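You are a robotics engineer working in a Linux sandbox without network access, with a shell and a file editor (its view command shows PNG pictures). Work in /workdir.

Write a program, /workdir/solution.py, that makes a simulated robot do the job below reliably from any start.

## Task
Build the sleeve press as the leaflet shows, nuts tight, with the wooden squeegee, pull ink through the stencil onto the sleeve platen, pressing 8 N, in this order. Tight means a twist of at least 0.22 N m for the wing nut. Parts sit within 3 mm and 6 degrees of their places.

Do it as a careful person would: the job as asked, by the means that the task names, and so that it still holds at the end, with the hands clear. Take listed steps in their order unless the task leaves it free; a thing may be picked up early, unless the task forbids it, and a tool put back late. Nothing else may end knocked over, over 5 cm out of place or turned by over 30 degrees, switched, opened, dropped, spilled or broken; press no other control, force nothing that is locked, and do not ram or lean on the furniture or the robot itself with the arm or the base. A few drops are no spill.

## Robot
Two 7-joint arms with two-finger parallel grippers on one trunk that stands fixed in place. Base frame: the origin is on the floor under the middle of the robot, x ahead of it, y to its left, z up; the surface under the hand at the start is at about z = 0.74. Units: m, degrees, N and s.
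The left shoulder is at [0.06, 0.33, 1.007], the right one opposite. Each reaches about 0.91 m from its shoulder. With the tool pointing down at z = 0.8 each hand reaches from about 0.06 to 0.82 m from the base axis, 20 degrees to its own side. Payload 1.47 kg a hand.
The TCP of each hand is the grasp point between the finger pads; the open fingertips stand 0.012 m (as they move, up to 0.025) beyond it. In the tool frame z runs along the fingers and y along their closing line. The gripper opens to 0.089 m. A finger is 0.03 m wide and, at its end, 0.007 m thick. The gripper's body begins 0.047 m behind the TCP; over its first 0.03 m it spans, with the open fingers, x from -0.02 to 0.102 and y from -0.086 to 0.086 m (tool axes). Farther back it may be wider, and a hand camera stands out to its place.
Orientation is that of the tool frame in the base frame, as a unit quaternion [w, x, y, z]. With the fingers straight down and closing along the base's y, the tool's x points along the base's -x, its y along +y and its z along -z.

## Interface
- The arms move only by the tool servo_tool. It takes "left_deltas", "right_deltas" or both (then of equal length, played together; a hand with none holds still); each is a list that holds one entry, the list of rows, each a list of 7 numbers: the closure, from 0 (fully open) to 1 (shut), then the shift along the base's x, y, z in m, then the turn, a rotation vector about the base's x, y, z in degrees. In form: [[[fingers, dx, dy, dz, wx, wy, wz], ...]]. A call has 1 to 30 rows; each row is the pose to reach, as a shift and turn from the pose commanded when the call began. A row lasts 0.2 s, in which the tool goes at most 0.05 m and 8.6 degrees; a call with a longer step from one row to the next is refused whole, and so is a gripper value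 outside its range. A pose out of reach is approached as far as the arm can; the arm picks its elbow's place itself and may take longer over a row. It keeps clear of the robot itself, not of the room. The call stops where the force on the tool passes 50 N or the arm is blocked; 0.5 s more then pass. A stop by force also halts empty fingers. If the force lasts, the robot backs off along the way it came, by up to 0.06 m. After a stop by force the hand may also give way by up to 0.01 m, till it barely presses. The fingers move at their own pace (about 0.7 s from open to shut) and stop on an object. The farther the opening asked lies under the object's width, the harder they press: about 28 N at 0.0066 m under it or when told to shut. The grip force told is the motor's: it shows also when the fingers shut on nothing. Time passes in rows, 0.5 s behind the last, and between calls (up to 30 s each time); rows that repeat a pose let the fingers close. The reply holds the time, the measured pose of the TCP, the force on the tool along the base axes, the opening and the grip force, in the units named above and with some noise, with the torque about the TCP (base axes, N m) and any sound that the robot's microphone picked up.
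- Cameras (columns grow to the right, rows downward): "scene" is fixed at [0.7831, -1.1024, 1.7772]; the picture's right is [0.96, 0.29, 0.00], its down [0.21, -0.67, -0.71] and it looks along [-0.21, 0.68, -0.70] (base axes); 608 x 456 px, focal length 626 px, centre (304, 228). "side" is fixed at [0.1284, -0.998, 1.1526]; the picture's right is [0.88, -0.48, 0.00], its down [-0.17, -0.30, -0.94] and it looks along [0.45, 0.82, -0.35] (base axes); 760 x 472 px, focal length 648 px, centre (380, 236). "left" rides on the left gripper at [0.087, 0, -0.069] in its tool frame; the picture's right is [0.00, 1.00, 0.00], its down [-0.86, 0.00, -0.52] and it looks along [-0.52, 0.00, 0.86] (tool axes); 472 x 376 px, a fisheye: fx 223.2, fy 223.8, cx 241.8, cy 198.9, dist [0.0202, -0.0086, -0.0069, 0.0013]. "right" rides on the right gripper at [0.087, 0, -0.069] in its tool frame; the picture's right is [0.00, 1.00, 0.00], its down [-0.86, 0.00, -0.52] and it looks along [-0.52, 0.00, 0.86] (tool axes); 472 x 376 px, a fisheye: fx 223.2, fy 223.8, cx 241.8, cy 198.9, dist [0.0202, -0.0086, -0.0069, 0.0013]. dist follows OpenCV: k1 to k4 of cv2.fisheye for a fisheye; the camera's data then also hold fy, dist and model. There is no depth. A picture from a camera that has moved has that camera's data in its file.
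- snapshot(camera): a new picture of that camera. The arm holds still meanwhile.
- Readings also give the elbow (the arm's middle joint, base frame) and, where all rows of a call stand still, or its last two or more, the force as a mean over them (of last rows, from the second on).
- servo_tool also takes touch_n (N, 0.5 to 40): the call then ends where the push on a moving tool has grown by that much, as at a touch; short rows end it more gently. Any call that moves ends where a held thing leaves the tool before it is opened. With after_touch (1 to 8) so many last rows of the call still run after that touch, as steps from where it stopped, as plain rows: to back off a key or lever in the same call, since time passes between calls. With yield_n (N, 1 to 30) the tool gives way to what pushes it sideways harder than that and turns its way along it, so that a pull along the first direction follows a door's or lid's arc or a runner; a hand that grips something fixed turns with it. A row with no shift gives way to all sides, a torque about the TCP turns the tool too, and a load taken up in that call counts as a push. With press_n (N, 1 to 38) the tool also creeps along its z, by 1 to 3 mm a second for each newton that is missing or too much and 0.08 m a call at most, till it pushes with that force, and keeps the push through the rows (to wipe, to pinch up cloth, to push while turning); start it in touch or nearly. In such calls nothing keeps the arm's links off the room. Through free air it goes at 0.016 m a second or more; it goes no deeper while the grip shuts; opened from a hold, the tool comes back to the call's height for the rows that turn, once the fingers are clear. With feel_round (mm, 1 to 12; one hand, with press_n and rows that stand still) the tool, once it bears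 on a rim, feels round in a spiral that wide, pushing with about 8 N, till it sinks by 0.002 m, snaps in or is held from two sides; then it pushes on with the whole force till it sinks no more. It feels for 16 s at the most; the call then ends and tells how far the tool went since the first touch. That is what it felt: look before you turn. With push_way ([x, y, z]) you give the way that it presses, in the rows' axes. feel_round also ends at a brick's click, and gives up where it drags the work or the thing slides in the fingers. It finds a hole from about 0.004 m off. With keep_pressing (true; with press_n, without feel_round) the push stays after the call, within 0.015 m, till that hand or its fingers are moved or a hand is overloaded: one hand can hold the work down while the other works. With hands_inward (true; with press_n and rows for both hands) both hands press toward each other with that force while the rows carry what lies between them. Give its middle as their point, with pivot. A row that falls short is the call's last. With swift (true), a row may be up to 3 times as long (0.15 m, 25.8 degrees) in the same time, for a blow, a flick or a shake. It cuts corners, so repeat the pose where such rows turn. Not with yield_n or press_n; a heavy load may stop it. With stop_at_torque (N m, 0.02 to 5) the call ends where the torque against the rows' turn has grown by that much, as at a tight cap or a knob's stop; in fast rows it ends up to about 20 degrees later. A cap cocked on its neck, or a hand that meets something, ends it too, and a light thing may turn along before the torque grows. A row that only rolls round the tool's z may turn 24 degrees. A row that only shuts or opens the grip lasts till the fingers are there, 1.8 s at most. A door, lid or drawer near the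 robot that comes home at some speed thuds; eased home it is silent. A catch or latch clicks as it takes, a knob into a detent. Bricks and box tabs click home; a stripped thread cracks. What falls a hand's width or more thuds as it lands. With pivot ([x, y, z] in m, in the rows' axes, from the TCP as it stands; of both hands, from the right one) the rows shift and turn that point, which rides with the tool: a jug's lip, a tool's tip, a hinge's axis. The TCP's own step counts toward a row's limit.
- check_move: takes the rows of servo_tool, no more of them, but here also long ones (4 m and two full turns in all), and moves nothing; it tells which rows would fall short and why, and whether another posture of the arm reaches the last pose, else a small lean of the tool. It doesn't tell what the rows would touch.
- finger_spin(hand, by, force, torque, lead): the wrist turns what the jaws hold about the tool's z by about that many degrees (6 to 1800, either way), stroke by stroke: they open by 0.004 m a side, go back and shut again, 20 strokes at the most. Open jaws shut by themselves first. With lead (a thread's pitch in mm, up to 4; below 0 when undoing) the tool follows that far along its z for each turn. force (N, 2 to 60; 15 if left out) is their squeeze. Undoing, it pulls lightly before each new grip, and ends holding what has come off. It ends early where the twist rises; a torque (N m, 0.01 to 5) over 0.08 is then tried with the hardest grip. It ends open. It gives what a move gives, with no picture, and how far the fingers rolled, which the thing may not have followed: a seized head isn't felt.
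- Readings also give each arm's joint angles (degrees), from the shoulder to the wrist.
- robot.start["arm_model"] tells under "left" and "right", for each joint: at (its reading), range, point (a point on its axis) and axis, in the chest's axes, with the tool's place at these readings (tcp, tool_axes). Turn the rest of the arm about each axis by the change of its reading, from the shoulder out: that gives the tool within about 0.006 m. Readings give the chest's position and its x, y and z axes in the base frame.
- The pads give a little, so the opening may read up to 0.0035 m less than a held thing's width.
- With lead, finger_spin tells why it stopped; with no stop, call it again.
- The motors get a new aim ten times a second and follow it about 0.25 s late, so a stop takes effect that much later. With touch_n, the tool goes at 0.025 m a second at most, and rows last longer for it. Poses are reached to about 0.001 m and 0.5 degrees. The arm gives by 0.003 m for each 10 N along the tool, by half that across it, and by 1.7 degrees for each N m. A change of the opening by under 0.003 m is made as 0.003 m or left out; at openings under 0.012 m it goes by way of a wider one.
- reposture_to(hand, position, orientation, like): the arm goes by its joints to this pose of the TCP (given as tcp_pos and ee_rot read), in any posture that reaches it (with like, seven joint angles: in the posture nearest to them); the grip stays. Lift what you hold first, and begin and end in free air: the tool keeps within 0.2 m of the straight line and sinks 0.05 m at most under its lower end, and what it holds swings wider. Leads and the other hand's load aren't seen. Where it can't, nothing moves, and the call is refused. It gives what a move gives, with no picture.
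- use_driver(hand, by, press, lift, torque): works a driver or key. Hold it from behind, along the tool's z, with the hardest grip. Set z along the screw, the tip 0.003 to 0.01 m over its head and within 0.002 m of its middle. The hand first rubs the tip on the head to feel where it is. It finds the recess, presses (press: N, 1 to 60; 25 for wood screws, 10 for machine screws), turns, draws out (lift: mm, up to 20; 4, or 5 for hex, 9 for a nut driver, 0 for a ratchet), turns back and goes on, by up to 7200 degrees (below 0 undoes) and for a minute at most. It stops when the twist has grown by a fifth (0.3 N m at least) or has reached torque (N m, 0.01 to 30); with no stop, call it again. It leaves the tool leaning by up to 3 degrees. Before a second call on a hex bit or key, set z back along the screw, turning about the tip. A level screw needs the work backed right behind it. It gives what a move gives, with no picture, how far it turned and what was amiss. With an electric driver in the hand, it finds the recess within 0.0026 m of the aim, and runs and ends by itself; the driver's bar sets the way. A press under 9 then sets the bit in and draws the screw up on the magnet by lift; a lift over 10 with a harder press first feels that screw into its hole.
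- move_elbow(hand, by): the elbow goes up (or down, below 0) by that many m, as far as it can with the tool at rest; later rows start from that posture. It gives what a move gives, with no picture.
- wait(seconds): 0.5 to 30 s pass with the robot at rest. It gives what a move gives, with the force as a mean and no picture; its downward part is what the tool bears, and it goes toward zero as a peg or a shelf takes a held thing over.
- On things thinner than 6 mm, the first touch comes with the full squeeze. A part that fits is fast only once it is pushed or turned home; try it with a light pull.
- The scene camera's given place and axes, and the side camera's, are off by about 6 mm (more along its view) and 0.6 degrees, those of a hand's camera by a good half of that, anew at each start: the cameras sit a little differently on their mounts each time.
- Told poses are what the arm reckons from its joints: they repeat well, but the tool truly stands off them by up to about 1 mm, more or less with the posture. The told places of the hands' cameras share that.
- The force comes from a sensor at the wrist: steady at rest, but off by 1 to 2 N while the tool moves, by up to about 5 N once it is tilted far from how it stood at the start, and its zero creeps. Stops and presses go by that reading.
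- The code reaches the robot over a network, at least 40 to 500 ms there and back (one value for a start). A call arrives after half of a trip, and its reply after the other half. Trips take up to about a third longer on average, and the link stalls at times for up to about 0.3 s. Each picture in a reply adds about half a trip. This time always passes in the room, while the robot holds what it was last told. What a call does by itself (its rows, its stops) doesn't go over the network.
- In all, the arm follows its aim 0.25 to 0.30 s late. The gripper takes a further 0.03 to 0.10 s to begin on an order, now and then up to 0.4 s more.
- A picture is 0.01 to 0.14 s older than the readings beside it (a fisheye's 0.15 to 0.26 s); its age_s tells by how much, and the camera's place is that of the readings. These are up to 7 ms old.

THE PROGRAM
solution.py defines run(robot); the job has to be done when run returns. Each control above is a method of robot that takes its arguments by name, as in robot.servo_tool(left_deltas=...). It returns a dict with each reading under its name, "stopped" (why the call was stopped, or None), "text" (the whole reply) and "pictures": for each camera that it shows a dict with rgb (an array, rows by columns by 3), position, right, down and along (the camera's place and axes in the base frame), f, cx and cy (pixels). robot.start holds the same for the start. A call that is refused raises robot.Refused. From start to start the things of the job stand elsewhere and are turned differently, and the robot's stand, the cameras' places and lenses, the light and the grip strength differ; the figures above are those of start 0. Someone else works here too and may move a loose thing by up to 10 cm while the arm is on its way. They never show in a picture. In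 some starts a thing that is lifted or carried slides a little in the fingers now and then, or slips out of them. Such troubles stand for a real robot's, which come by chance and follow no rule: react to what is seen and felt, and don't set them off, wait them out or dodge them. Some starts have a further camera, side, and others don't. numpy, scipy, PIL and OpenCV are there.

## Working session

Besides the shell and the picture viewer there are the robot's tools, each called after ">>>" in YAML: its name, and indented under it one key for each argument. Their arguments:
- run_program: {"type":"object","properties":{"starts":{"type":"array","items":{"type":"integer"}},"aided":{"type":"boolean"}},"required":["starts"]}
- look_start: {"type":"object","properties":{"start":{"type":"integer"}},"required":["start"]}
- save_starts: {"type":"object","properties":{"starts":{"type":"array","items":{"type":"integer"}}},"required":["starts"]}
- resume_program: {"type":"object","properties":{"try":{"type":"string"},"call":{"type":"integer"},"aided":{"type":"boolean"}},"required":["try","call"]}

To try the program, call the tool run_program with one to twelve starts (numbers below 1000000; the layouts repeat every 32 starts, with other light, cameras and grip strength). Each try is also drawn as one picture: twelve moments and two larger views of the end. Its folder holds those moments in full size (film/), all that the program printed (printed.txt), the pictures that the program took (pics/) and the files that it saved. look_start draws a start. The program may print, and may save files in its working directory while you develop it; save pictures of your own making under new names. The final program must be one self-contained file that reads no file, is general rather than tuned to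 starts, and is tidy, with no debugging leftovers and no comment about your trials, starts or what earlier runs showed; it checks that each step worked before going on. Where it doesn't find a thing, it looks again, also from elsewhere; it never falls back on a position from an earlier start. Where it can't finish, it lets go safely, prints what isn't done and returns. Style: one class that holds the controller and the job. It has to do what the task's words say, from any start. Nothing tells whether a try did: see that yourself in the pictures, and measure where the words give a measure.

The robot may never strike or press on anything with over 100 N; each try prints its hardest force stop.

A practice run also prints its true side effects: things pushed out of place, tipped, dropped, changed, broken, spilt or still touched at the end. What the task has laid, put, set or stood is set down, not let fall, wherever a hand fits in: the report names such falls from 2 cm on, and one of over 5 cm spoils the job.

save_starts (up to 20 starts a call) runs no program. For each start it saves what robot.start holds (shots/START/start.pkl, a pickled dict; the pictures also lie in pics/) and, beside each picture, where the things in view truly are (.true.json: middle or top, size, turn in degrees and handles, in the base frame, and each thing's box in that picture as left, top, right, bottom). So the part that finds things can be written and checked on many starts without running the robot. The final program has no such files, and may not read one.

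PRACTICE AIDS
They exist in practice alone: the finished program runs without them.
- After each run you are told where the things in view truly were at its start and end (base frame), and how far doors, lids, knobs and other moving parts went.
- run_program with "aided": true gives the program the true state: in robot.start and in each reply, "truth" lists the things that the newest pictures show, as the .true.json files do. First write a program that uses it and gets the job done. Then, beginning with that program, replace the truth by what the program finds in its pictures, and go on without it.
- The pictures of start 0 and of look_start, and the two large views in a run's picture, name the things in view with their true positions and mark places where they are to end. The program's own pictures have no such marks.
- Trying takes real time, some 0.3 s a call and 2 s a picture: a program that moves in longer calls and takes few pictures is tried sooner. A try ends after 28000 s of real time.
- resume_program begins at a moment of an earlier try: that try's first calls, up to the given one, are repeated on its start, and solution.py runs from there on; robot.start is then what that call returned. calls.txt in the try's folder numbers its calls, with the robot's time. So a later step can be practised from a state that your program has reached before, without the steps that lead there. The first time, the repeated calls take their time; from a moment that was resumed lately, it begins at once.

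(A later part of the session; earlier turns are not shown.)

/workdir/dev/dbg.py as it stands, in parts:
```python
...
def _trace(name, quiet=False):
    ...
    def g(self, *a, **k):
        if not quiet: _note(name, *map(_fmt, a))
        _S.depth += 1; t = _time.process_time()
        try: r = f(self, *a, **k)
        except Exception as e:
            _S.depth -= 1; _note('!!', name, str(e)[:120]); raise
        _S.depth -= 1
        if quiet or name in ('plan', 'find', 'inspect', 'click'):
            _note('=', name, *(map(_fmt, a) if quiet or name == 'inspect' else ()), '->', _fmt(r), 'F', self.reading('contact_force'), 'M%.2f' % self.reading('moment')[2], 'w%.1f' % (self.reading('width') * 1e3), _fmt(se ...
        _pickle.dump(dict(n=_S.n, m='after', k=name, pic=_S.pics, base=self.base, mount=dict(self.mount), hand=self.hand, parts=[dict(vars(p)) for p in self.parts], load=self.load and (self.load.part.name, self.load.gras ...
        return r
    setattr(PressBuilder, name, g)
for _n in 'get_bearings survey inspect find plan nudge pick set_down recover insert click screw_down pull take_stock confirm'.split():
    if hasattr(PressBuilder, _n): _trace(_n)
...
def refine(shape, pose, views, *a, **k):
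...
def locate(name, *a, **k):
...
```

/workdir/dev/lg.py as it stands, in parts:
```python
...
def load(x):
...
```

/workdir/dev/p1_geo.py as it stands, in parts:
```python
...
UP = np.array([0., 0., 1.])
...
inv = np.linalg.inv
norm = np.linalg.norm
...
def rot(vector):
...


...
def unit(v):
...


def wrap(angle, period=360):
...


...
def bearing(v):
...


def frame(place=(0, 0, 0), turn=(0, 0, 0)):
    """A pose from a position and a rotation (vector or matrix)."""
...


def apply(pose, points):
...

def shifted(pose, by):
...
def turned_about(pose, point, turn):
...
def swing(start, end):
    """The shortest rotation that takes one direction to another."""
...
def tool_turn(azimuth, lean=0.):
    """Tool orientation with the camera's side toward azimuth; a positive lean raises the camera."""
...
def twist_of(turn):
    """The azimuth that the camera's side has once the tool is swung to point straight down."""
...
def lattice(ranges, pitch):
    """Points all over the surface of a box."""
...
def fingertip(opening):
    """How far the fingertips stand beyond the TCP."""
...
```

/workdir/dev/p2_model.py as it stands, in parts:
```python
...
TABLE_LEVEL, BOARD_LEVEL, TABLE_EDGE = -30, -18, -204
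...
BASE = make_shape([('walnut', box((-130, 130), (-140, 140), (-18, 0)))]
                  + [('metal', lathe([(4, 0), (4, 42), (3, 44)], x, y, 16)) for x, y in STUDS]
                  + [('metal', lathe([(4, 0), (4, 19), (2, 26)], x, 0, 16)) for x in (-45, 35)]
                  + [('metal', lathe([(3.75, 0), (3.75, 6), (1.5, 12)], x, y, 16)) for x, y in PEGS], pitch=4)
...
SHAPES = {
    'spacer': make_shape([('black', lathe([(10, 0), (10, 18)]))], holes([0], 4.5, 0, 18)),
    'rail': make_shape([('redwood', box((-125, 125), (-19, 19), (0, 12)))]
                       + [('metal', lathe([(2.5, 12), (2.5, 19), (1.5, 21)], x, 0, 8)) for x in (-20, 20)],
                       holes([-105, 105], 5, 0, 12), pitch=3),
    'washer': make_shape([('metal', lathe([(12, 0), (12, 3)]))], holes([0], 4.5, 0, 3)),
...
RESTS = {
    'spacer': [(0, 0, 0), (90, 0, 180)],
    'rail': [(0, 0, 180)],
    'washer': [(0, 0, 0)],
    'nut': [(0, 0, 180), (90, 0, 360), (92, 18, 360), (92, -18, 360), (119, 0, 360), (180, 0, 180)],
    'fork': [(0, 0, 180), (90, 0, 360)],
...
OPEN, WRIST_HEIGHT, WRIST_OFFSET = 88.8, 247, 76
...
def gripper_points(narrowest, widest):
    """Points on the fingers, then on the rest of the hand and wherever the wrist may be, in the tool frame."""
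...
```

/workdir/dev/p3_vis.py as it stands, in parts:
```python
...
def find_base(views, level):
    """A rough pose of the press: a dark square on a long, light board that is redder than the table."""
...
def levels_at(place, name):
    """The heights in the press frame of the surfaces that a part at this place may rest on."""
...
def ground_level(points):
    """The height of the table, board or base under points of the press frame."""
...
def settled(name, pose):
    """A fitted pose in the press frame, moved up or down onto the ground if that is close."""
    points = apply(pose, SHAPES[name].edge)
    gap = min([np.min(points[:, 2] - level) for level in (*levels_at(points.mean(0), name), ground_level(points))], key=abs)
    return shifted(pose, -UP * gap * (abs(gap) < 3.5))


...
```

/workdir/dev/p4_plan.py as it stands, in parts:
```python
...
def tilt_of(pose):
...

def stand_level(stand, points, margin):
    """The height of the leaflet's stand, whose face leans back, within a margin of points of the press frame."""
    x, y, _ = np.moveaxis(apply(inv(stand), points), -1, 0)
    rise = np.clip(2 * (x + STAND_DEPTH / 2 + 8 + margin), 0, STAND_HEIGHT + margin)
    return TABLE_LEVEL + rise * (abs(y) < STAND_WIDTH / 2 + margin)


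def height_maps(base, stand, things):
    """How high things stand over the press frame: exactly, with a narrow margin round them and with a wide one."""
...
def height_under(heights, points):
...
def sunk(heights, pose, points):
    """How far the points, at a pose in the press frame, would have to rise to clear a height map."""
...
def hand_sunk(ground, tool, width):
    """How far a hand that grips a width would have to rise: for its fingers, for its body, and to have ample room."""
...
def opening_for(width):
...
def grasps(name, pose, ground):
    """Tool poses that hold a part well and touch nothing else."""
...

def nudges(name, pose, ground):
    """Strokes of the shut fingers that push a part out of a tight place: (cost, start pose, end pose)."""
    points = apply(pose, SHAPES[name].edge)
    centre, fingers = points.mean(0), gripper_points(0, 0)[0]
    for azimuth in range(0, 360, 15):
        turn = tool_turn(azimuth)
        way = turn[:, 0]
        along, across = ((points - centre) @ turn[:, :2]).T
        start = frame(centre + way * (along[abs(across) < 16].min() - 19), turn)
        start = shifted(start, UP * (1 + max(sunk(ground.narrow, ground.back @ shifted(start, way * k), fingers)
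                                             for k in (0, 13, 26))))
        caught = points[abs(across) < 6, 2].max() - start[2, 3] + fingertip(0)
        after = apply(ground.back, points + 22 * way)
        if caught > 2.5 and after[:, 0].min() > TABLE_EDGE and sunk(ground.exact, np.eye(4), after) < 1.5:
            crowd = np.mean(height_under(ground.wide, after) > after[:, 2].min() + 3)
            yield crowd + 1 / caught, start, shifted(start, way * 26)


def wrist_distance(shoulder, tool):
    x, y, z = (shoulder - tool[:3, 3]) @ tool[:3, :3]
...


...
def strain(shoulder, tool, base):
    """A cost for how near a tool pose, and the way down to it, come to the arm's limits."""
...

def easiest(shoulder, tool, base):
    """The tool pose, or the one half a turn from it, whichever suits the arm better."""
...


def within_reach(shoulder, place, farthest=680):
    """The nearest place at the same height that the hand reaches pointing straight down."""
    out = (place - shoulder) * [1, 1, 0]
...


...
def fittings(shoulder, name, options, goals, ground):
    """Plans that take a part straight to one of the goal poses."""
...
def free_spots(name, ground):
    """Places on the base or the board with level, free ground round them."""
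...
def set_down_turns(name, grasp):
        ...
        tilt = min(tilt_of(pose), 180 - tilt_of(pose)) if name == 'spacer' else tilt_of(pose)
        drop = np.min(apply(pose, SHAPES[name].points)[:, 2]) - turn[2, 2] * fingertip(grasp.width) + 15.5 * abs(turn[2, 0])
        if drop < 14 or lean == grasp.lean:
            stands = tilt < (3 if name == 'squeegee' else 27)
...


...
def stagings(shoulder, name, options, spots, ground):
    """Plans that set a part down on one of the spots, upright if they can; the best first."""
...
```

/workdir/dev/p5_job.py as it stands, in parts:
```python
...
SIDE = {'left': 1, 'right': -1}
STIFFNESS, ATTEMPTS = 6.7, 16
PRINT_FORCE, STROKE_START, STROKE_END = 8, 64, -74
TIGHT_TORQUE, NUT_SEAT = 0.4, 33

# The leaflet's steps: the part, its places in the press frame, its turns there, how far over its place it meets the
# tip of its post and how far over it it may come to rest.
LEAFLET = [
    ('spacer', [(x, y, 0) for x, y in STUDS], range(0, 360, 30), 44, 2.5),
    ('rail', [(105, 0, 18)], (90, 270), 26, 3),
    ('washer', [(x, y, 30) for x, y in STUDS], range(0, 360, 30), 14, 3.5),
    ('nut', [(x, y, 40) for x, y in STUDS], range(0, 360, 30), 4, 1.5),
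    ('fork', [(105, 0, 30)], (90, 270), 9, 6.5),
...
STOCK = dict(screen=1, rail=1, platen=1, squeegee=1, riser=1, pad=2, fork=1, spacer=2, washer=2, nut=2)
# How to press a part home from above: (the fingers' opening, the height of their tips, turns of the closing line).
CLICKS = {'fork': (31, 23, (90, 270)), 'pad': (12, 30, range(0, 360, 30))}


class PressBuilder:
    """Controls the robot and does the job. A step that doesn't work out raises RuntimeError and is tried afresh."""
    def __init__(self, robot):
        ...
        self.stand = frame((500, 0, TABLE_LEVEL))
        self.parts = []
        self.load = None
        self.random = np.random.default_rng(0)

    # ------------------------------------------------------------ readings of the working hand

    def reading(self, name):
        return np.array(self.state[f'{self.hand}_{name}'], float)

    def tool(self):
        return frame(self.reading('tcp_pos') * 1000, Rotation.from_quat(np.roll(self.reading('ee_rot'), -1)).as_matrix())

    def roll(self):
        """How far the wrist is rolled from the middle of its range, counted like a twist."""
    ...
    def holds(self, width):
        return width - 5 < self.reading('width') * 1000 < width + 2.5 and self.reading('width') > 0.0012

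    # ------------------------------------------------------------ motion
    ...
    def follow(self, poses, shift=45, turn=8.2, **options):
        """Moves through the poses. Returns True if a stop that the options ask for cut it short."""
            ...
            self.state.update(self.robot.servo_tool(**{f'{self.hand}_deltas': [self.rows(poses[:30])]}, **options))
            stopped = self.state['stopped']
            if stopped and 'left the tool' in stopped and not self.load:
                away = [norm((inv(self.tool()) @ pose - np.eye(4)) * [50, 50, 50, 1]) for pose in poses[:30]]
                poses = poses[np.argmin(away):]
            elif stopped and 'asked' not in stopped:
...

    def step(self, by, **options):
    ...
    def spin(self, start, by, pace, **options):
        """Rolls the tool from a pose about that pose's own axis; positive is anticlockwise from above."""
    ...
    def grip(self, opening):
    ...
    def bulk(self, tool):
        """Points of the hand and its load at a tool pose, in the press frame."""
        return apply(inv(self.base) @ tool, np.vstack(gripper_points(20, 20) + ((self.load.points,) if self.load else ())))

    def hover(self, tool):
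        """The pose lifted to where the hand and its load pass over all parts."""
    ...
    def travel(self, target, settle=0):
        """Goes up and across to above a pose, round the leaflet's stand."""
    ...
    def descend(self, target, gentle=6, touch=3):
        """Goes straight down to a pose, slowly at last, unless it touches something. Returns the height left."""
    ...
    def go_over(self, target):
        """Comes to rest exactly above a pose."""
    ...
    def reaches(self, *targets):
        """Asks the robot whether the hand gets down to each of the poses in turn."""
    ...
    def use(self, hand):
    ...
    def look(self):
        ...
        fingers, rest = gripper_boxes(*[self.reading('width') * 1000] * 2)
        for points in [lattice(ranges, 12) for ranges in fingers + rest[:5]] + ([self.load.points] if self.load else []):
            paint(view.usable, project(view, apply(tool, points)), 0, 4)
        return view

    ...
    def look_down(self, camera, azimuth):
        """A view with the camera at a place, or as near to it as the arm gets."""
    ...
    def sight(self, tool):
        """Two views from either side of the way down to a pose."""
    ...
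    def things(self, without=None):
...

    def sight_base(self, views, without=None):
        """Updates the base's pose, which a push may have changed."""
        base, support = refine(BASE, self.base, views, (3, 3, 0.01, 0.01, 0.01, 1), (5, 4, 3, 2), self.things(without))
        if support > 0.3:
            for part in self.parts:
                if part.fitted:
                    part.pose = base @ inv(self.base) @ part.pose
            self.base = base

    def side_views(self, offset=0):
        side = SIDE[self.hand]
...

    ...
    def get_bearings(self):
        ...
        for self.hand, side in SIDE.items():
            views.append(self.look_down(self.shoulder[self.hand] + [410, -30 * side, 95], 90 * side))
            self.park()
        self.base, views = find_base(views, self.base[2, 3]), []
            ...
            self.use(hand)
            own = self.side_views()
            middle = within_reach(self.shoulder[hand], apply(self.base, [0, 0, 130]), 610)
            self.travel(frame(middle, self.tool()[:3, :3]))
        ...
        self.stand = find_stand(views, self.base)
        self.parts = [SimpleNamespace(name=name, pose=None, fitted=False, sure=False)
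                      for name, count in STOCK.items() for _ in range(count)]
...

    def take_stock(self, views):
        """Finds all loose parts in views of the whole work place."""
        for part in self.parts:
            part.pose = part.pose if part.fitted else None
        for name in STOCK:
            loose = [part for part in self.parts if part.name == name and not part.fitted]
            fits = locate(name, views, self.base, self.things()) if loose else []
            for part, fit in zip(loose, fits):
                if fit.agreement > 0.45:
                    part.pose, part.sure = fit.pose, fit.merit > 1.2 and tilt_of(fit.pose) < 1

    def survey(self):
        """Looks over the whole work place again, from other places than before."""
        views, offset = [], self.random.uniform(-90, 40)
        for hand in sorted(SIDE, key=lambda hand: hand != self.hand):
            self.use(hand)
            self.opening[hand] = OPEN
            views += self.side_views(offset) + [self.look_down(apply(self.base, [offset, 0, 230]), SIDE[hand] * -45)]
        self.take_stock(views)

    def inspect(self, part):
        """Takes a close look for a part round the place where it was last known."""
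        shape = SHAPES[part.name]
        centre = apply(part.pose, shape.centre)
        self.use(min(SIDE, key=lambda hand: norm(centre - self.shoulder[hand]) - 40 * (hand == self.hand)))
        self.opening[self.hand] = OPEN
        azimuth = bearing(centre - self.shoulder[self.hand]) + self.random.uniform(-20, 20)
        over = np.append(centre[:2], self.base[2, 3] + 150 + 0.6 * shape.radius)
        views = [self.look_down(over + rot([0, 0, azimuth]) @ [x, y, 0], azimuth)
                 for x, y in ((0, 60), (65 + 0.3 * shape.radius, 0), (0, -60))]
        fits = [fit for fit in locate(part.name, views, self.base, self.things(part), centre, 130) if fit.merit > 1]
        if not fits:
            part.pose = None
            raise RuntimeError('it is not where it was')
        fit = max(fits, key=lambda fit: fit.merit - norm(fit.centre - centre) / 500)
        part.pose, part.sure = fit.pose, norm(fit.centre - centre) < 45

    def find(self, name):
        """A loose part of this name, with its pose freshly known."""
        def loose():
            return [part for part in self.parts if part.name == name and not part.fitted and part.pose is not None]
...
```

```bash
cd /workdir && cp dev/p5_job.py dev/p5_old.py && python - <<'EOF'
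import re
s = open('dev/p5_job.py').read()

def sub(a, b, cnt=1):
    global s
    assert s.count(a) >= 1, a
    s = s.replace(a, b, cnt)

sub('''TIGHT_TORQUE, NUT_SEAT = 0.4, 33
''', '''TIGHT_TORQUE, NUT_SEAT = 0.4, 33
RACK, RACK_DEPTH = (40, 210, BOARD_LEVEL), 19
LOOSE, PLACED, FAST, FITTED = range(4)
''')
sub("range(0, 360, 30), 14, 3.5),", "range(0, 360, 30), 14, 7),")
sub('''# How to press a part home from above: (the fingers' opening, the height of their tips, turns of the closing line).
CLICKS = {'fork': (31, 23, (90, 270)), 'pad': (12, 30, range(0, 360, 30))}
''', '''# How the fingers come down on a part to fasten it: (their opening, the height of their tips, turns of the hand).
FASTENINGS = {'nut': (47, 13.5, (0, 180)), 'fork': (31, 23, (90, 270)), 'pad': (12, 30, range(0, 360, 30))}
''')
sub('''        self.parts = []
        self.load = None
        self.random = np.random.default_rng(0)
''', '''        self.parts = []
        self.latest = self.load = None
        self.setbacks = 0
        self.random = np.random.default_rng(0)

    def whim(self):
        """A random amount that grows with the setbacks, so that a step isn't tried the same way each time."""
        return min(self.setbacks, 3) * self.random.random()
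''')
sub('''        return frame(self.reading('tcp_pos') * 1000, Rotation.from_quat(np.roll(self.reading('ee_rot'), -1)).as_matrix())
''', '''        turn = Rotation.from_quat(np.roll(self.reading('ee_rot'), -1))
        return frame(self.reading('tcp_pos') * 1000, turn.as_matrix())
''')
sub('''        return width - 5 < self.reading('width') * 1000 < width + 2.5 and self.reading('width') > 0.0012
''', '''        return max(width - 5, 1.2) < self.reading('width') * 1000 < width + 2.5

    def heard_click(self):
        return 'snap' in self.state['text'] or 'click' in self.state['text']
''')
sub('''            stopped = self.state['stopped']
            if stopped and 'left the tool' ''', '''            stopped = self.state['stopped']
            if self.load and self.load.part.name in FASTENINGS and self.heard_click():
                self.load.part.stage = FAST
            if stopped and 'left the tool' ''')
sub('''        return apply(inv(self.base) @ tool, np.vstack(gripper_points(20, 20) + ((self.load.points,) if self.load else ())))
''', '''        points = gripper_points(20, 20) + ((self.load.points,) if self.load else ())
        return apply(inv(self.base) @ tool, np.vstack(points))
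''')
sub('''        for points in [lattice(ranges, 12) for ranges in fingers + rest[:5]] + ([self.load.points] if self.load else []):
''', '''        own = [lattice(ranges, 12) for ranges in fingers + rest[:5]] + ([self.load.points] if self.load else [])
        for points in own:
''')
sub('''    def sight_base(self, views, without=None):
        """Updates the base's pose, which a push may have changed."""
        base, support = refine(BASE, self.base, views, (3, 3, 0.01, 0.01, 0.01, 1), (5, 4, 3, 2), self.things(without))
        if support > 0.3:
            for part in self.parts:
                if part.fitted:
''', '''    def sight_base(self, views, reaches=(5, 4, 3, 2), guess=None):
        """Updates the base's pose, which a push may have changed."""
        others = self.things(self.load and self.load.part)
        base, support = max((refine(BASE, start, views, (3, 3, 0.01, 0.01, 0.01, 1), reaches, others)
                             for start in (self.base, guess) if start is not None), key=lambda fit: fit[1])
        if support > 0.3:
            for part in self.parts:
                if part.stage > LOOSE:
''')
sub('''            views.append(self.look_down(self.shoulder[self.hand] + [410, -30 * side, 95], 90 * side))
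''', '''            views.append(self.look_down(self.shoulder[self.hand] + [410, -30 * side * (1 + self.whim()), 95], 90 * side))
''')
sub("            own = self.side_views()\n", "            own = self.side_views(-20 * self.whim())\n")
sub("def side_views(self, offset=0):", "def side_views(self, offset):")
sub("pose=None, fitted=False, sure=False)", "pose=None, stage=LOOSE, sure=False)")
a = s.index('    def take_stock(self, views):')
s = s[:a] + '''    def take_stock(self, views):
        """Finds all loose parts in views of the whole work place."""
        loose = [part for part in self.parts if part.stage == LOOSE]
        for part in loose:
            part.pose = None
        for name in STOCK:
            sought = [part for part in loose if part.name == name]
            fits = locate(name, views, self.base, self.things()) if sought else []
            for part, fit in zip(sought, (fit for fit in fits if fit.agreement > 0.55 and fit.merit > 1)):
                part.pose, part.sure = fit.pose, fit.merit > 1.2 and tilt_of(fit.pose) < 1 and len(RESTS[name]) == 1

    def survey(self):
        """Looks over the whole work place again, from other places than before."""
        views, offset = [], self.random.uniform(-90, 40)
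        for hand in sorted(SIDE, key=lambda hand: hand != self.hand):
            self.use(hand)
            self.opening[hand] = OPEN
            views += self.side_views(offset) + [self.look_down(apply(self.base, [offset, 0, 230]), SIDE[hand] * -45)]
        self.sight_base(views, (8, 6, 4, 3, 2), find_base(views, self.base[2, 3]))
        self.take_stock(views)
        self.latest = None

    def inspect(self, part):
        """Takes a close look for a part round the place where it was last known."""
        shape = SHAPES[part.name]
        centre = apply(part.pose, shape.centre)
        self.use(min(SIDE, key=lambda hand: norm(centre - self.shoulder[hand]) - 40 * (hand == self.hand)))
        self.opening[self.hand] = OPEN
        azimuth = bearing(centre - self.shoulder[self.hand]) + self.random.uniform(-20, 20)
        over = np.append(centre[:2], self.base[2, 3] + 150 + 0.6 * shape.radius)
        views = [self.look_down(over + rot([0, 0, azimuth]) @ [x, y, 0], azimuth)
                 for x, y in ((0, 60), (65 + 0.3 * shape.radius, 0), (0, -60))]
        fits = [(fit.merit - norm(fit.centre - centre) / 500, fit.pose)
                for fit in locate(part.name, views, self.base, self.things(part), centre, 130) if fit.merit > 1]
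        if part.stage == PLACED:
            pose, support = refine(shape, part.pose, views, (3, 3, 5, 8, 8, 15), (6, 4, 3, 2, 2, 1.5),
                                   [(BASE, self.base), *self.things(part)])
            fits += [(0.8 + support, pose)] * bool(support > 0.35)
        if not fits:
            part.pose, part.stage = None, LOOSE
            raise RuntimeError('it is not where it was')
        _, part.pose = max(fits, key=lambda fit: fit[0])
        part.sure = norm(apply(part.pose, shape.centre) - centre) < 45

    def find(self, name):
        """A part of this name that is still to be fitted, with its pose freshly known."""
        def known():
            return [part for part in self.parts if part.name == name and part.stage < FAST and part.pose is not None]

        def effort(part):
            way = norm(part.pose[:3, 3] - self.tool()[:3, 3]) + 1000 * (tilt_of(part.pose) > 35) + 600 * self.whim()
            return part.stage == LOOSE, part is not self.latest, way

        if not known():
            self.survey()
        if not known():
            raise RuntimeError('it is not to be seen')
        self.latest = min(known(), key=effort)
        for _ in range(2):
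            if not self.latest.sure:
                self.inspect(self.latest)
        return self.latest

    # ------------------------------------------------------------ handling

    def plan(self, part, goals):
        """The best way within reach to bring a part to a goal or, failing that, to a better place to start from."""
        ground = height_maps(self.base, self.stand, self.things(part))
        options = list(grasps(part.name, part.pose, ground))
        fitter = min(SIDE, key=lambda hand: min(norm(goal[:3, 3] - self.shoulder[hand]) for goal in goals))
        spots = [spot for spot in free_spots(part.name, ground) if norm((spot - part.pose[:3, 3])[:2]) > 25
                 and 260 < norm((spot - self.shoulder[fitter])[:2]) < 660]
        spots.sort(key=lambda spot: 2 * norm(spot - part.pose[:3, 3]) + norm(spot - goals[0][:3, 3]) + 60 * self.whim())
        plans = []
        for hand, shoulder in self.shoulder.items():
            own = [SimpleNamespace(**{**vars(grasp), 'hand': hand, 'cost': grasp.cost + self.whim()
                                      + strain(shoulder, grasp.tool, self.base) + 0.3 * (hand != self.hand)})
                   for grasp in options]
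            own = sorted((grasp for grasp in own if grasp.cost < np.inf), key=lambda grasp: grasp.cost)
            if tilt_of(part.pose) < 35:
                plans += sorted(fittings(shoulder, part.name, own[:150], goals, ground), key=lambda plan: plan.cost)[:8]
            plans += islice(stagings(shoulder, part.name, own, spots, ground), 8)
        for plan in sorted(plans, key=lambda plan: plan.cost + 8 * (plan.goal is None)):
            self.use(plan.grasp.hand)
            if self.reaches(plan.grasp.tool, plan.place):
                return plan
        self.nudge(part, ground)
        raise RuntimeError('it had to be pushed free first')

    def nudge(self, part, ground):
        """Pushes a part that the fingers can't get round to where they can."""
        part.sure = False
        self.use(min(SIDE, key=lambda hand: norm(part.pose[:3, 3] - self.shoulder[hand])))
        strokes = sorted(nudges(part.name, part.pose, ground), key=lambda stroke: stroke.cost + 0.1 * self.whim()
                         + 0.1 * strain(self.shoulder[self.hand], stroke.start, self.base))
        for stroke in strokes[:8]:
            if self.reaches(stroke.start):
                self.opening[self.hand] = 0
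                self.go_over(stroke.start)
                if self.descend(stroke.start) < 1:
                    self.step(stroke.way, shift=4, touch_n=8)
                return

    def pick(self, part, grasp):
        shape = SHAPES[part.name]
        part.sure = False
        self.opening[self.hand] = OPEN
        views, others = self.sight(grasp.tool), [(BASE, self.base), *self.things(part)]
        pose, support = refine(shape, part.pose, views, (2, 2, 1.5, 0.1, 0.1, 4), others=others)
        change = apply(pose, shape.centre) - apply(part.pose, shape.centre)
        if support < 0.3 or norm(change) > 3.5:
            raise RuntimeError('it is not where it was')
        part.pose = shifted(pose, -UP * change[2])
        target = part.pose @ grasp.in_part
        self.opening[self.hand] = opening_for(grasp.width)
        self.go_over(target)
        left = self.descend(shifted(target, UP * -3), 9) - 3 if grasp.grounded else self.descend(target)
        if left > 1.5:
            raise RuntimeError('something is in the way of the fingers')
        if grasp.grounded:
            self.step(UP * (0.1 + max(0, fingertip(grasp.width) - fingertip(self.opening[self.hand]))))
        self.grip(grasp.width - 10)
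        if not self.holds(grasp.width):
            raise RuntimeError('the grip missed')
        aside = unit(target[:3, 0] * [1, 1, 0])
        grasp.in_part = inv(part.pose) @ shifted(target, aside * (aside @ (self.tool() - target)[:3, 3]))
        self.load = SimpleNamespace(part=part, grasp=grasp, origin=self.tool(),
                                    points=apply(inv(grasp.in_part), shape.points))
        if part.stage == PLACED and part.name in FASTENINGS and self.step(UP * 6, shift=1, touch_n=4):
            part.stage = FAST
            raise RuntimeError('it is fast already')
        part.stage = LOOSE
        self.rise()
        if not self.holds(grasp.width):
            raise RuntimeError('it slipped out of the fingers')

    def release(self):
        part, grasp = self.load.part, self.load.grasp
        part.pose, self.load = self.tool() @ inv(grasp.in_part), None
        self.grip(opening_for(grasp.width))

    def set_down(self, place):
        self.go_over(place)
        if self.descend(shifted(place, UP * -5), 10) > 11:
            raise RuntimeError('something is in the way')
        self.release()
        self.rise()

    def fetch(self, name, goals):
        """Picks up a part and carries it to above one of the goals, which are poses in the press frame.

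        A part that lies on its side or can't be taken straight there is first set down elsewhere. Returns the
        tool pose that puts the part at its goal.
        """
        hides_base = name == 'screen'
        for _ in range(5):
            part = self.find(name)
            plan = self.plan(part, [self.base @ goal for goal in goals])
            if plan.goal is None:
                self.pick(part, plan.grasp)
                self.set_down(plan.place)
                continue
            goal = inv(self.base) @ plan.goal
            if hides_base:
                self.sight_base(self.sight(plan.place))
            self.pick(part, plan.grasp)
            if not hides_base:
                self.sight_base(self.sight(plan.place))
            return self.base @ goal @ plan.grasp.in_part
        raise RuntimeError('it does not come to stand where it can be taken')

    def put_back(self):
        if self.load and self.load.part.stage == LOOSE and self.holds(self.load.grasp.width):
            self.travel(self.load.origin)
            self.descend(shifted(self.load.origin, UP * -3), 9)

    def let_go(self):
        if self.load:
            self.release()
        elif self.reading('grip_force') > 5 and self.reading('width') > 0.0012:
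            self.grip(min(self.reading('width') * 1000 + 10, OPEN))

    def attempt(self, name, action, *arguments):
        """Tells whether an action goes through without a setback."""
        try:
            action(*arguments)
            return True
        except (RuntimeError, self.robot.Refused) as setback:
            print(f'{name}: {setback}')
            return False

    def persist(self, name, action, *arguments):
        """Tells whether a step gets done. After a setback the hand gets clear and the step starts afresh."""
        for self.setbacks in range(ATTEMPTS):
            if self.setbacks % 4 == 3 and self.parts:
                self.attempt('looking round', self.survey)
            if self.attempt(name, action, *arguments):
                return True
            for move in (self.put_back, self.let_go, self.rise):
                self.attempt('getting clear', move)
        return False

    # ------------------------------------------------------------ the steps

    def sink(self, level, free):
        """Goes slowly on down to a height while it makes headway, giving way to what pushes the hand sideways."""
        for _ in range(6):
            start = self.tool()[2, 3]
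            push = (self.reading('contact_force') - free) * [1, 1, 0]
            if norm(push) > 1.5:
                self.step(push / STIFFNESS)
            if not self.step(UP * (level - self.tool()[2, 3]), shift=1.2, touch_n=4) or start - self.tool()[2, 3] < 0.4:
                break
        return self.tool()[2, 3]

    def feel_round(self, middle, radius):
        """Bears lightly on what holds the part up while the hand spirals outward, so that it drops where it fits."""
        self.step(UP * -1.5)
        middle = shifted(middle, UP * (self.tool() - middle)[2, 3])
        sway = min(3, 50 * radius / SHAPES[self.load.part.name].radius)
        centre, phase = (middle @ inv(self.load.grasp.in_part))[:3, 3], self.random.uniform(0, 360)
        count = max(22, int(4.5 * radius ** 2))
        self.follow([shifted(turned_about(middle, centre, UP * sway * share * np.sin(0.9 * k)),
                             rot(UP * (phase + 360 * share * max(2, radius / 0.7))) @ [radius * share, 0, 0])
                     for k, share in enumerate(np.sqrt(np.linspace(0, 1, count)))], shift=1.6, touch_n=8)

    def insert(self, place, entry, rest):
        """Lowers the held part over its posts to its seat, feeling for the way wherever it catches."""
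        clear = entry + 5 + 0.05 * SHAPES[self.load.part.name].radius
        self.go_over(place)
        if self.descend(shifted(place, UP * (clear + 1)), 0) > 2:
            raise RuntimeError('something is in the way')
        self.follow([shifted(place, UP * clear)])
        free, caught, tries = self.reading('contact_force'), self.hover(place), 0
        while (gap := self.sink(place[2, 3] - 2.5, free) - place[2, 3]) > rest and self.load.part.stage < FAST:
            if self.tool()[2, 3] < caught[2, 3] - 2.5:
                caught, tries = self.tool(), 0
            if tries == 4:
                raise RuntimeError('it does not go down')
            self.feel_round(caught, (1.3 + 0.4 * tries) * (1.6 if gap > entry - 2.5 else 1))
            tries += 1
        if not self.holds(self.load.grasp.width):
            raise RuntimeError('it slipped out of the fingers')

    def come_over(self, part):
        """Brings the better placed hand over a part to fasten it, leaning no more than its reach calls for.

        Returns the tool pose with the fingers down on the part.
        """
        def pose(turn, lean):
            axes = rot(self.base[:3, 1] * -lean) @ tool_turn(bearing(part.pose[:3, 0]) + turn)
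            return frame(part.pose[:3, 3] + UP * (height + 4) - axes[:, 2] * (fingertip(opening) - 4), axes)

        def effort(way):
            hand, turn, lean = way
            return strain(self.shoulder[hand], pose(turn, lean), self.base) + lean / 1.5 + 3 * (hand != self.hand)

        opening, height, turns = FASTENINGS[part.name]
        self.rise()
        hand, *way = min(product(SIDE, turns, range(0, 16, 2)), key=effort)
        if hand != self.hand:
            self.use(hand)
            self.opening[hand] = OPEN
            self.sight_base(self.sight(pose(*way)))
        self.opening[hand] = opening
        self.go_over(pose(*way))
        return pose(*way)

    def click(self, part):
        """Presses a part home from above until it clicks."""
        target = self.come_over(part)
        free = self.reading('contact_force')
        self.descend(shifted(target, UP * -2), 14)
        for _ in range(30):
            push = self.reading('contact_force') - free
            if self.heard_click() or push[2] > 41 or self.tool()[2, 3] < target[2, 3] - 8:
                break
            self.step([*push[:2] / STIFFNESS, -1.5 if push[2] < 35 else -0.8])
        if not self.heard_click():
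            raise RuntimeError('it does not click home')
        part.stage = FAST

    def tighten(self, free):
        """Turns a seated nut on in small steps. Tells whether the twist gets high enough."""
        for _ in range(20):
            torque = self.reading('moment')[2] - free
            if torque > TIGHT_TORQUE:
                print(f'wing nut tightened with {torque:.2f} N m')
                return True
            if self.roll() < -150:
                break
            self.spin(self.tool(), -np.clip((TIGHT_TORQUE - torque) * 28, 1.8, 8), 5)
        return False

    def screw_down(self, part):
        """Runs a wing nut down its stud, half a turn at a time between the open fingers, and tightens it."""
        def centred():
            tool = self.tool()
            return frame([*home[:2, 3], tool[2, 3]], swing(tool[:3, 2], home[:3, 2]) @ tool[:3, :3])

        home, gaps = self.come_over(part), []
        seat, last = self.base[2, 3] + NUT_SEAT, twist_of(home[:3, :3]) - self.roll() - 95
        self.descend(home)
        while len(gaps) < 6 or gaps[-6] - 1 > gaps[-1] > -4:
            part.stage = FAST if len(gaps) > 3 else part.stage
            self.grip(9)
            self.descend(shifted(centred(), UP * -5), 5)
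            gaps.append(apply(self.tool(), UP * fingertip(9))[2] - 10 - seat)
            free = self.reading('moment')[2]
            ahead = wrap(last - twist_of(self.tool()[:3, :3]) + 90) - 90
            self.step(UP * 1.5)
            stopped = ahead < 0 and self.spin(centred(), ahead, 20 if gaps[-1] > 2.5 else 11, stop_at_torque=0.15)
            tight = stopped and gaps[-1] < 3 and self.tighten(free)
            part.pose = frame([*part.pose[:2, 3], seat + max(gaps[-1], 0)], UP * (twist_of(self.tool()[:3, :3]) + 11))
            self.grip(47)
            if tight:
                return
            self.spin(centred(), 191 if self.roll() < -45 else 11, 23)
        part.stage = PLACED
        raise RuntimeError('the nut does not run down')

    def confirm(self, part):
        """Looks whether a part sits where it was put; once more, and from elsewhere, if it doesn't seem to."""
        shape = SHAPES[part.name]
        self.rise()
        self.opening[self.hand] = OPEN
        views = self.sight(self.tool())
        self.sight_base(views)
        goal = part.pose
        pose, support = refine(shape, goal, views, (2, 2, 3, 3, 3, 3), others=[(BASE, self.base), *self.things(part)])
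        if support < 0.33 or not coincide(shape, pose, goal):
            self.inspect(part)
            if not coincide(shape, part.pose, goal):
                raise RuntimeError('it does not sit in its place')
            part.pose = goal

    def place(self, name, goals, entry, rest):
        """Puts a part down at one of the goals and returns it."""
        place = self.fetch(name, goals)
        part, goal = self.load.part, place @ inv(self.load.grasp.in_part)
        self.insert(place, entry, rest)
        part.stage = max(part.stage, PLACED)
        self.release()
        part.pose = shifted(goal, (part.pose - goal)[:3, 3] * [1, 1, 0] * (name in FASTENINGS))
        return part

    def fit(self, name, places, turns, entry, rest):
        """Fits one more part of this name."""
        own = [part for part in self.parts if part.name == name]
        taken = [apply(inv(self.base), part.pose[:3, 3]) for part in own if part.stage == FITTED]
        goals = [frame(place, UP * turn) for place in places for turn in turns
                 if all(norm(spot - place) > 30 for spot in taken)]
        part = next((part for part in own if part.stage == FAST), None) or self.place(name, goals, entry, rest)
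        if name == 'nut':
            self.screw_down(part)
        elif name not in FASTENINGS:
            self.confirm(part)
        elif part.stage < FAST:
            self.click(part)
        part.stage = FITTED
        self.rise()

    def pull(self):
        """Pulls the squeegee over the whole stencil."""
        place = self.fetch('squeegee', [frame((STROKE_START, 0, 30), UP * turn) for turn in (90, 270)])
        self.go_over(place)
        self.follow([self.tool()] * 3)
        free = self.reading('contact_force')
        if abs(self.descend(shifted(place, UP * -5), 9, 2) - 5) > 4:
            raise RuntimeError('the blade does not meet the stencil')
        options = dict(press_n=PRINT_FORCE, push_way=[0, 0, -1], keep_pressing=True)
        for _ in range(3):
            self.follow([self.tool()] * 10, **options)
            lack = PRINT_FORCE - (self.reading('contact_force') - free)[2]
            if abs(lack) < 0.4:
                break
            options['press_n'] += np.clip(lack, -2, 2)
        self.step(self.base[:3, 0] * (STROKE_END - STROKE_START), shift=5, **options)
        force = (self.reading('contact_force') - free)[2]
        blade = (inv(self.base) @ self.tool() @ inv(self.load.grasp.in_part))[:3, 3]
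        if abs(force - PRINT_FORCE) > 3 or norm(blade - (STROKE_END, 0, 30)) > 10:
            raise RuntimeError('the stroke went astray')
        print(f'stroke pulled with {force:.1f} N')

    def put_away(self):
        """Stands the squeegee back where it was taken from or, if it has left the hand, in its rack."""
        if self.load:
            part, goal = self.load.part, self.load.origin @ inv(self.load.grasp.in_part)
            self.insert(self.load.origin, RACK_DEPTH, 4)
            self.release()
            part.pose = goal
        else:
            part = self.place('squeegee', [frame(RACK, UP * turn) for turn in (90, 270)], RACK_DEPTH, 4)
        self.confirm(part)

    def work(self):
        steps = [('finding the press', self.get_bearings)]
        steps += [(f'fitting a {step[0]}', self.fit, *step) for step in LEAFLET for _ in step[1]]
        steps += [('printing', self.pull), ('putting the squeegee back', self.put_away)]
        while steps and self.persist(*steps[0]):
            steps.pop(0)
        self.attempt('getting clear', self.park)
        print(f'Not done: {", ".join(step[0] for step in steps)}.' if steps else 'Done.')


def run(robot):
    PressBuilder(robot).work()
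'''
open('dev/p5_job.py', 'w').write(s)

s = open('dev/p4_plan.py').read()
a, b = s.index('def nudges('), s.index('def wrist_distance')
s = s[:a] + '''def nudges(name, pose, ground):
    """Strokes of the shut fingers that push a part out of a tight place."""
    points = apply(pose, SHAPES[name].edge)
    centre, fingers = points.mean(0), gripper_points(0, 0)[0]
    for azimuth, flip in product(range(0, 360, 15), (0, 180)):
        way, side, _ = tool_turn(azimuth).T
        along, across = (points - centre) @ way, (points - centre) @ side
        start = frame(centre + way * (along[abs(across) < 16].min() - 19), tool_turn(azimuth + flip))
        rise = 1 + max(sunk(ground.narrow, ground.back @ shifted(start, way * k), fingers) for k in (0, 13, 26))
        start = shifted(start, UP * rise)
        caught = points[abs(across) < 6, 2].max() - start[2, 3] + fingertip(0)
        after = apply(ground.back, points + 22 * way)
        if (caught > 2.5 and after[:, 0].min() > TABLE_EDGE and sunk(ground.exact, np.eye(4), after) < 1.5
                and max(hand_sunk(ground, shifted(start, way * k), 0)[1] for k in (0, 13, 26)) < 0):
            crowd = np.mean(height_under(ground.wide, after) > after[:, 2].min() + 3)
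            yield SimpleNamespace(start=start, way=way * 26, cost=crowd + 1 / caught)


''' + s[b:]
a, b = s.index('def easiest('), s.index('def within_reach')
s = s[:a] + s[b:]
sub('''def stand_level(''', '''def coincide(shape, pose, other):
    """Whether a part that is seen at one pose may well be at the other."""
    offsets = apply(pose, shape.points) - apply(other, shape.points)
    return norm(offsets.mean(0)[:2]) < 3.5 and abs(offsets[:, 2]).max() < 6


def stand_level(''')
sub('''        drop = np.min(apply(pose, SHAPES[name].points)[:, 2]) - turn[2, 2] * fingertip(grasp.width) + 15.5 * abs(turn[2, 0])
''', '''        lowest_finger = turn[2, 2] * fingertip(grasp.width) - 15.5 * abs(turn[2, 0])
        drop = np.min(apply(pose, SHAPES[name].points)[:, 2]) - lowest_finger
''')
open('dev/p4_plan.py', 'w').write(s)
s = open('dev/p3_vis.py').read()
sub('''    gap = min([np.min(points[:, 2] - level) for level in (*levels_at(points.mean(0), name), ground_level(points))], key=abs)
''', '''    levels = [*levels_at(points.mean(0), name), ground_level(points)]
    gap = min((np.min(points[:, 2] - level) for level in levels), key=abs)
''')
open('dev/p3_vis.py', 'w').write(s)
s = open('dev/dbg.py').read()
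sub("'get_bearings survey inspect find plan nudge pick set_down recover insert click screw_down pull take_stock confirm'", "'get_bearings survey inspect find plan nudge pick set_down put_back insert click come_over screw_down tighten pull put_away take_stock confirm'")
sub("if quiet or name in ('plan', 'find', 'inspect', 'click'):", "if quiet or name in ('plan', 'find', 'inspect', 'click', 'come_over', 'tighten'):")
open('dev/dbg.py', 'w').write(s)
EOF
echo "ATTEMPTS = 10; _CAP = 2400" > dev/variant.py
bash dev/build.sh dbg; awk 'length>120{print FILENAME": "FNR}' dev/p?_*.py | grep -v old; cat dev/mock.py; cat dev/t25.py
```

```text
1683 ../solution.py
dev/p5_job.py: 249
from mk import *
import pickle
class R:
    class Refused(Exception): pass
    def __init__(s):
        s.start=pickle.load(open('/workdir/shots/0/start.pkl','rb')); s.T=toolpose(s.start,'right'); s.floor=-1e9; s.n=0; s.w=.088; s.mz=0; s.fz=0; s.hook=None; s.t=0
    def servo_tool(s,right_deltas,**k):
        rows=np.array(right_deltas[0]); s.n+=1; assert 1<=len(rows)<=30
        d=np.diff(np.vstack([np.zeros(7),rows]),axis=0); assert norm(d[:,1:4],axis=1).max()<=.05
        s.t+=.5+.2*len(rows)
        T=frame(s.T[:3,3]+rows[-1,1:4]*1e3,rot(rows[-1,4:])@s.T[:3,:3]); stop=None
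        if T[2,3]<s.floor: T[2,3]=s.floor; stop='asked' if 'touch_n' in k else None
        s.T=T; s.w=max((1-rows[-1,0])*.0888,getattr(s,'held',0))
        if s.hook: stop=s.hook(s,rows,k) or stop
        q=np.roll(Rotation.from_matrix(T[:3,:3]).as_quat(),1)
        return {'stopped':stop,'text':'','right_tcp_pos':T[:3,3]/1e3,'right_ee_rot':q,'right_width':s.w,'right_contact_force':[0,0,s.fz],'right_moment':[0,0,s.mz],'right_joint angles':[0]*6+[-winding(np.array([60,-330,1007]),T)]}
r=R(); j=PressBuilder(r); j.follow([frame((500,-200,900),tool_turn(0))])
part=SimpleNamespace(name='rail',pose=None); g=SimpleNamespace(in_part=frame((0,0,27),DOWN),width=38)
j.load=SimpleNamespace(part=part,grasp=g,points=apply(inv(g.in_part),SHAPES['rail'].points),origin=j.tool()); r.held=.038; j.opening['right']=28
place=j.base@frame((105,0,18),UP*90)@g.in_part; r.floor=place[2,3]+26
def hook(s,rows,k):
    if k.get('touch_n')==8: print('spiral',len(rows),(rows[-1,1:]*[1e3,1e3,1e3,1,1,1]).round(1)); s.floor-=np.random.choice([0,13])
r.hook=hook; j.insert(place,26,3); print('insert ok',r.n,r.t)
part.name='nut'; part.pose=j.base@frame((105,-105,40)); j.load=None; r.held=0; r.floor=-1e9; r.hook=None; j.follow([frame(part.pose[:3,3]+UP*36.5,tool_turn(30))]); r.floor=770+50+25.2; r.t=0
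def hook(s,rows,k):
    if 'stop_at_torque' in k:
        s.floor+=rows[-1,6]/360*1.25 if rows[-1,6]<0 else -.625
        if s.floor<770+43+25.2: s.mz=.2; return 'asked'
    elif s.mz: s.mz+=.05
r.hook=hook; j.screw_down(part); print('screw ok',r.n,r.t)
r.hook=None; r.floor=-1e9; part.name='squeegee'; g.in_part=frame((0,0,65),DOWN); g.width=22; r.held=.022; j.opening['right']=12; j.follow([frame((500,-200,950),tool_turn(0))])
j.load=SimpleNamespace(part=part,grasp=g,points=apply(inv(g.in_part),SHAPES['squeegee'].points),origin=frame((500,-200,865),tool_turn(0))); r.floor=865
j.pull(part,j.base@frame((64,0,30),UP*90)@g.in_part); print('pull ok')
part.name='pad'; r.floor=770+37+25; j.opening['right']=88; r.held=0
def hook(s,rows,k): s.fz+=3
r.hook=hook
try: j.click(part,j.base@frame((-110,55,0)))
except RuntimeError as e: print(e)
from mk import *
import json,time
SH={'left':np.array([60.,330,1007]),'right':np.array([60.,-330,1007])}
def truthparts(s):
    T={}
    for f in sorted(glob.glob(f'/workdir/shots/{s}/pics/*.true.json')):
        t=json.load(open(f)); t=t if isinstance(t,list) else t.get('things',t)
        for x in t: T[(x['name'],tuple(np.round(x['centre'],3)))]=x
    T=list(T.values()); b=[x for x in T if x['name']=='press base'][0]; B=frame([b['centre'][0]*1e3,b['centre'][1]*1e3,770]); P=[]
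    for t in T:
        k=t['name'].split()[-1]
        if k not in SHAPES: continue
        S=SHAPES[k]; c=np.array(t['centre'])*1e3; y=t['yaw']; ti=t['tilt']; y0=y+(90 if k in('riser','platen','screen') else 0)
        if ti<1: R=rot([0,0,y0])
        elif k in('nut','fork','pad','spacer') and ti>45: R=rot([0,0,y])@rot([ti,0,0])
        else:
            def gap(R):
                p=apply(inv(B)@frame(c-R@S.centre,R),S.edge); return np.min(p[:,2]-ground_level(p))
            R=max([rot(ti*np.array([np.cos(a),np.sin(a),0]))@rot([0,0,y0]) for a in np.arange(72)*np.pi/36],key=gap)
        P.append(SimpleNamespace(name=k,pose=frame(c-R@S.centre,R)))
    return B,P
STEPS=[('spacer',[(x,y,0) for x,y in STUDS],range(0,360,30)),('rail',[(105,0,18)],(90,270)),('washer',[(x,y,30) for x,y in STUDS],range(0,360,30)),('nut',[(x,y,40) for x,y in STUDS],range(0,360,30)),('fork',[(105,0,30)],(90,270)),('riser',[(-5,0,0)],(0,180)),('platen',[(-5,0,17)],(0,180)),('pad',[(x,y,0) for x,y in PEGS],range(0,360,30)),('screen',[(-5,0,30)],(0,)),('squeegee',[(63,0,31)],(90,270))]
if __name__=='__main__':
  for s in range(int(sys.argv[1]),32,2):
    B,P=truthparts(s); o=[]; t0=time.time()
    for name,places,yaws in STEPS:
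        places=list(places)
        for part in [p for p in P if p.name==name]:
            if not places: break
            txt=name[:4]+':'
            for it in range(4):
                g=height_maps(B,frame((310,0,-30)),[(SHAPES[p.name],p.pose) for p in P if p is not part]); G=list(grasps(name,part.pose,g))
                opts={h:[SimpleNamespace(**{**vars(x),'cost':x.cost+strain(SH[h],x.tool,B)}) for x in G if strain(SH[h],x.tool,B)<np.inf] for h in SH}
                goals=[B@frame(p,[0,0,y]) for p in places for y in yaws]
                F=[(f.cost,h,f) for h in SH for f in fittings(SH[h],name,sorted(opts[h],key=lambda x:x.cost)[:150],goals,g)] if tilt_of(part.pose)<35 else []
                if F:
                    c,h,f=min(F,key=lambda x:x[0]); txt+='%s%d(%.0f)'%(h[0].upper(),f.grasp.lean,c); part.pose=f.goal; places.remove(min(places,key=lambda p:norm(apply(B,p)-f.goal[:3,3]))); break
                gp=apply(B,places[0]); ih=min(SH,key=lambda h:norm(SH[h]-gp))
                sp=sorted([x for x in free_spots(name,g) if 260<norm((x-SH[ih])[:2])<670],key=lambda x:norm(x-gp)+norm(x-part.pose[:3,3]))
                F=[(f.cost,h,f) for h in SH for f in islice(stagings(SH[h],name,opts[h],sp,g),1)]
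                if not F: txt+='**FAIL(%d,%d,%d,%d)'%(len(G),len(opts['left']),len(opts['right']),len(sp)); part.pose=goals[0]; places.pop(0); break
                c,h,f=min(F,key=lambda x:x[0]); Q=f.place@inv(f.grasp.in_part); ti=tilt_of(Q)
                if name=='spacer': ti=min(ti,180-ti)
                txt+='%s%d>%.0f/%.0f(%.0f),'%(h[0],f.grasp.lean,angle_between(f.place[:3,2],-UP),ti,c)
                cen=apply(Q,SHAPES[name].centre); cen[2]=770+ground_level(apply(inv(B),cen)); part.pose=resting(SHAPES[name],cen,0 if ti<30 else 90,0,bearing(Q[:3,0]))
            o.append(txt)
    print(s,'%.0fs'%(time.time()-t0),len(P),' '.join(o),flush=True)
```

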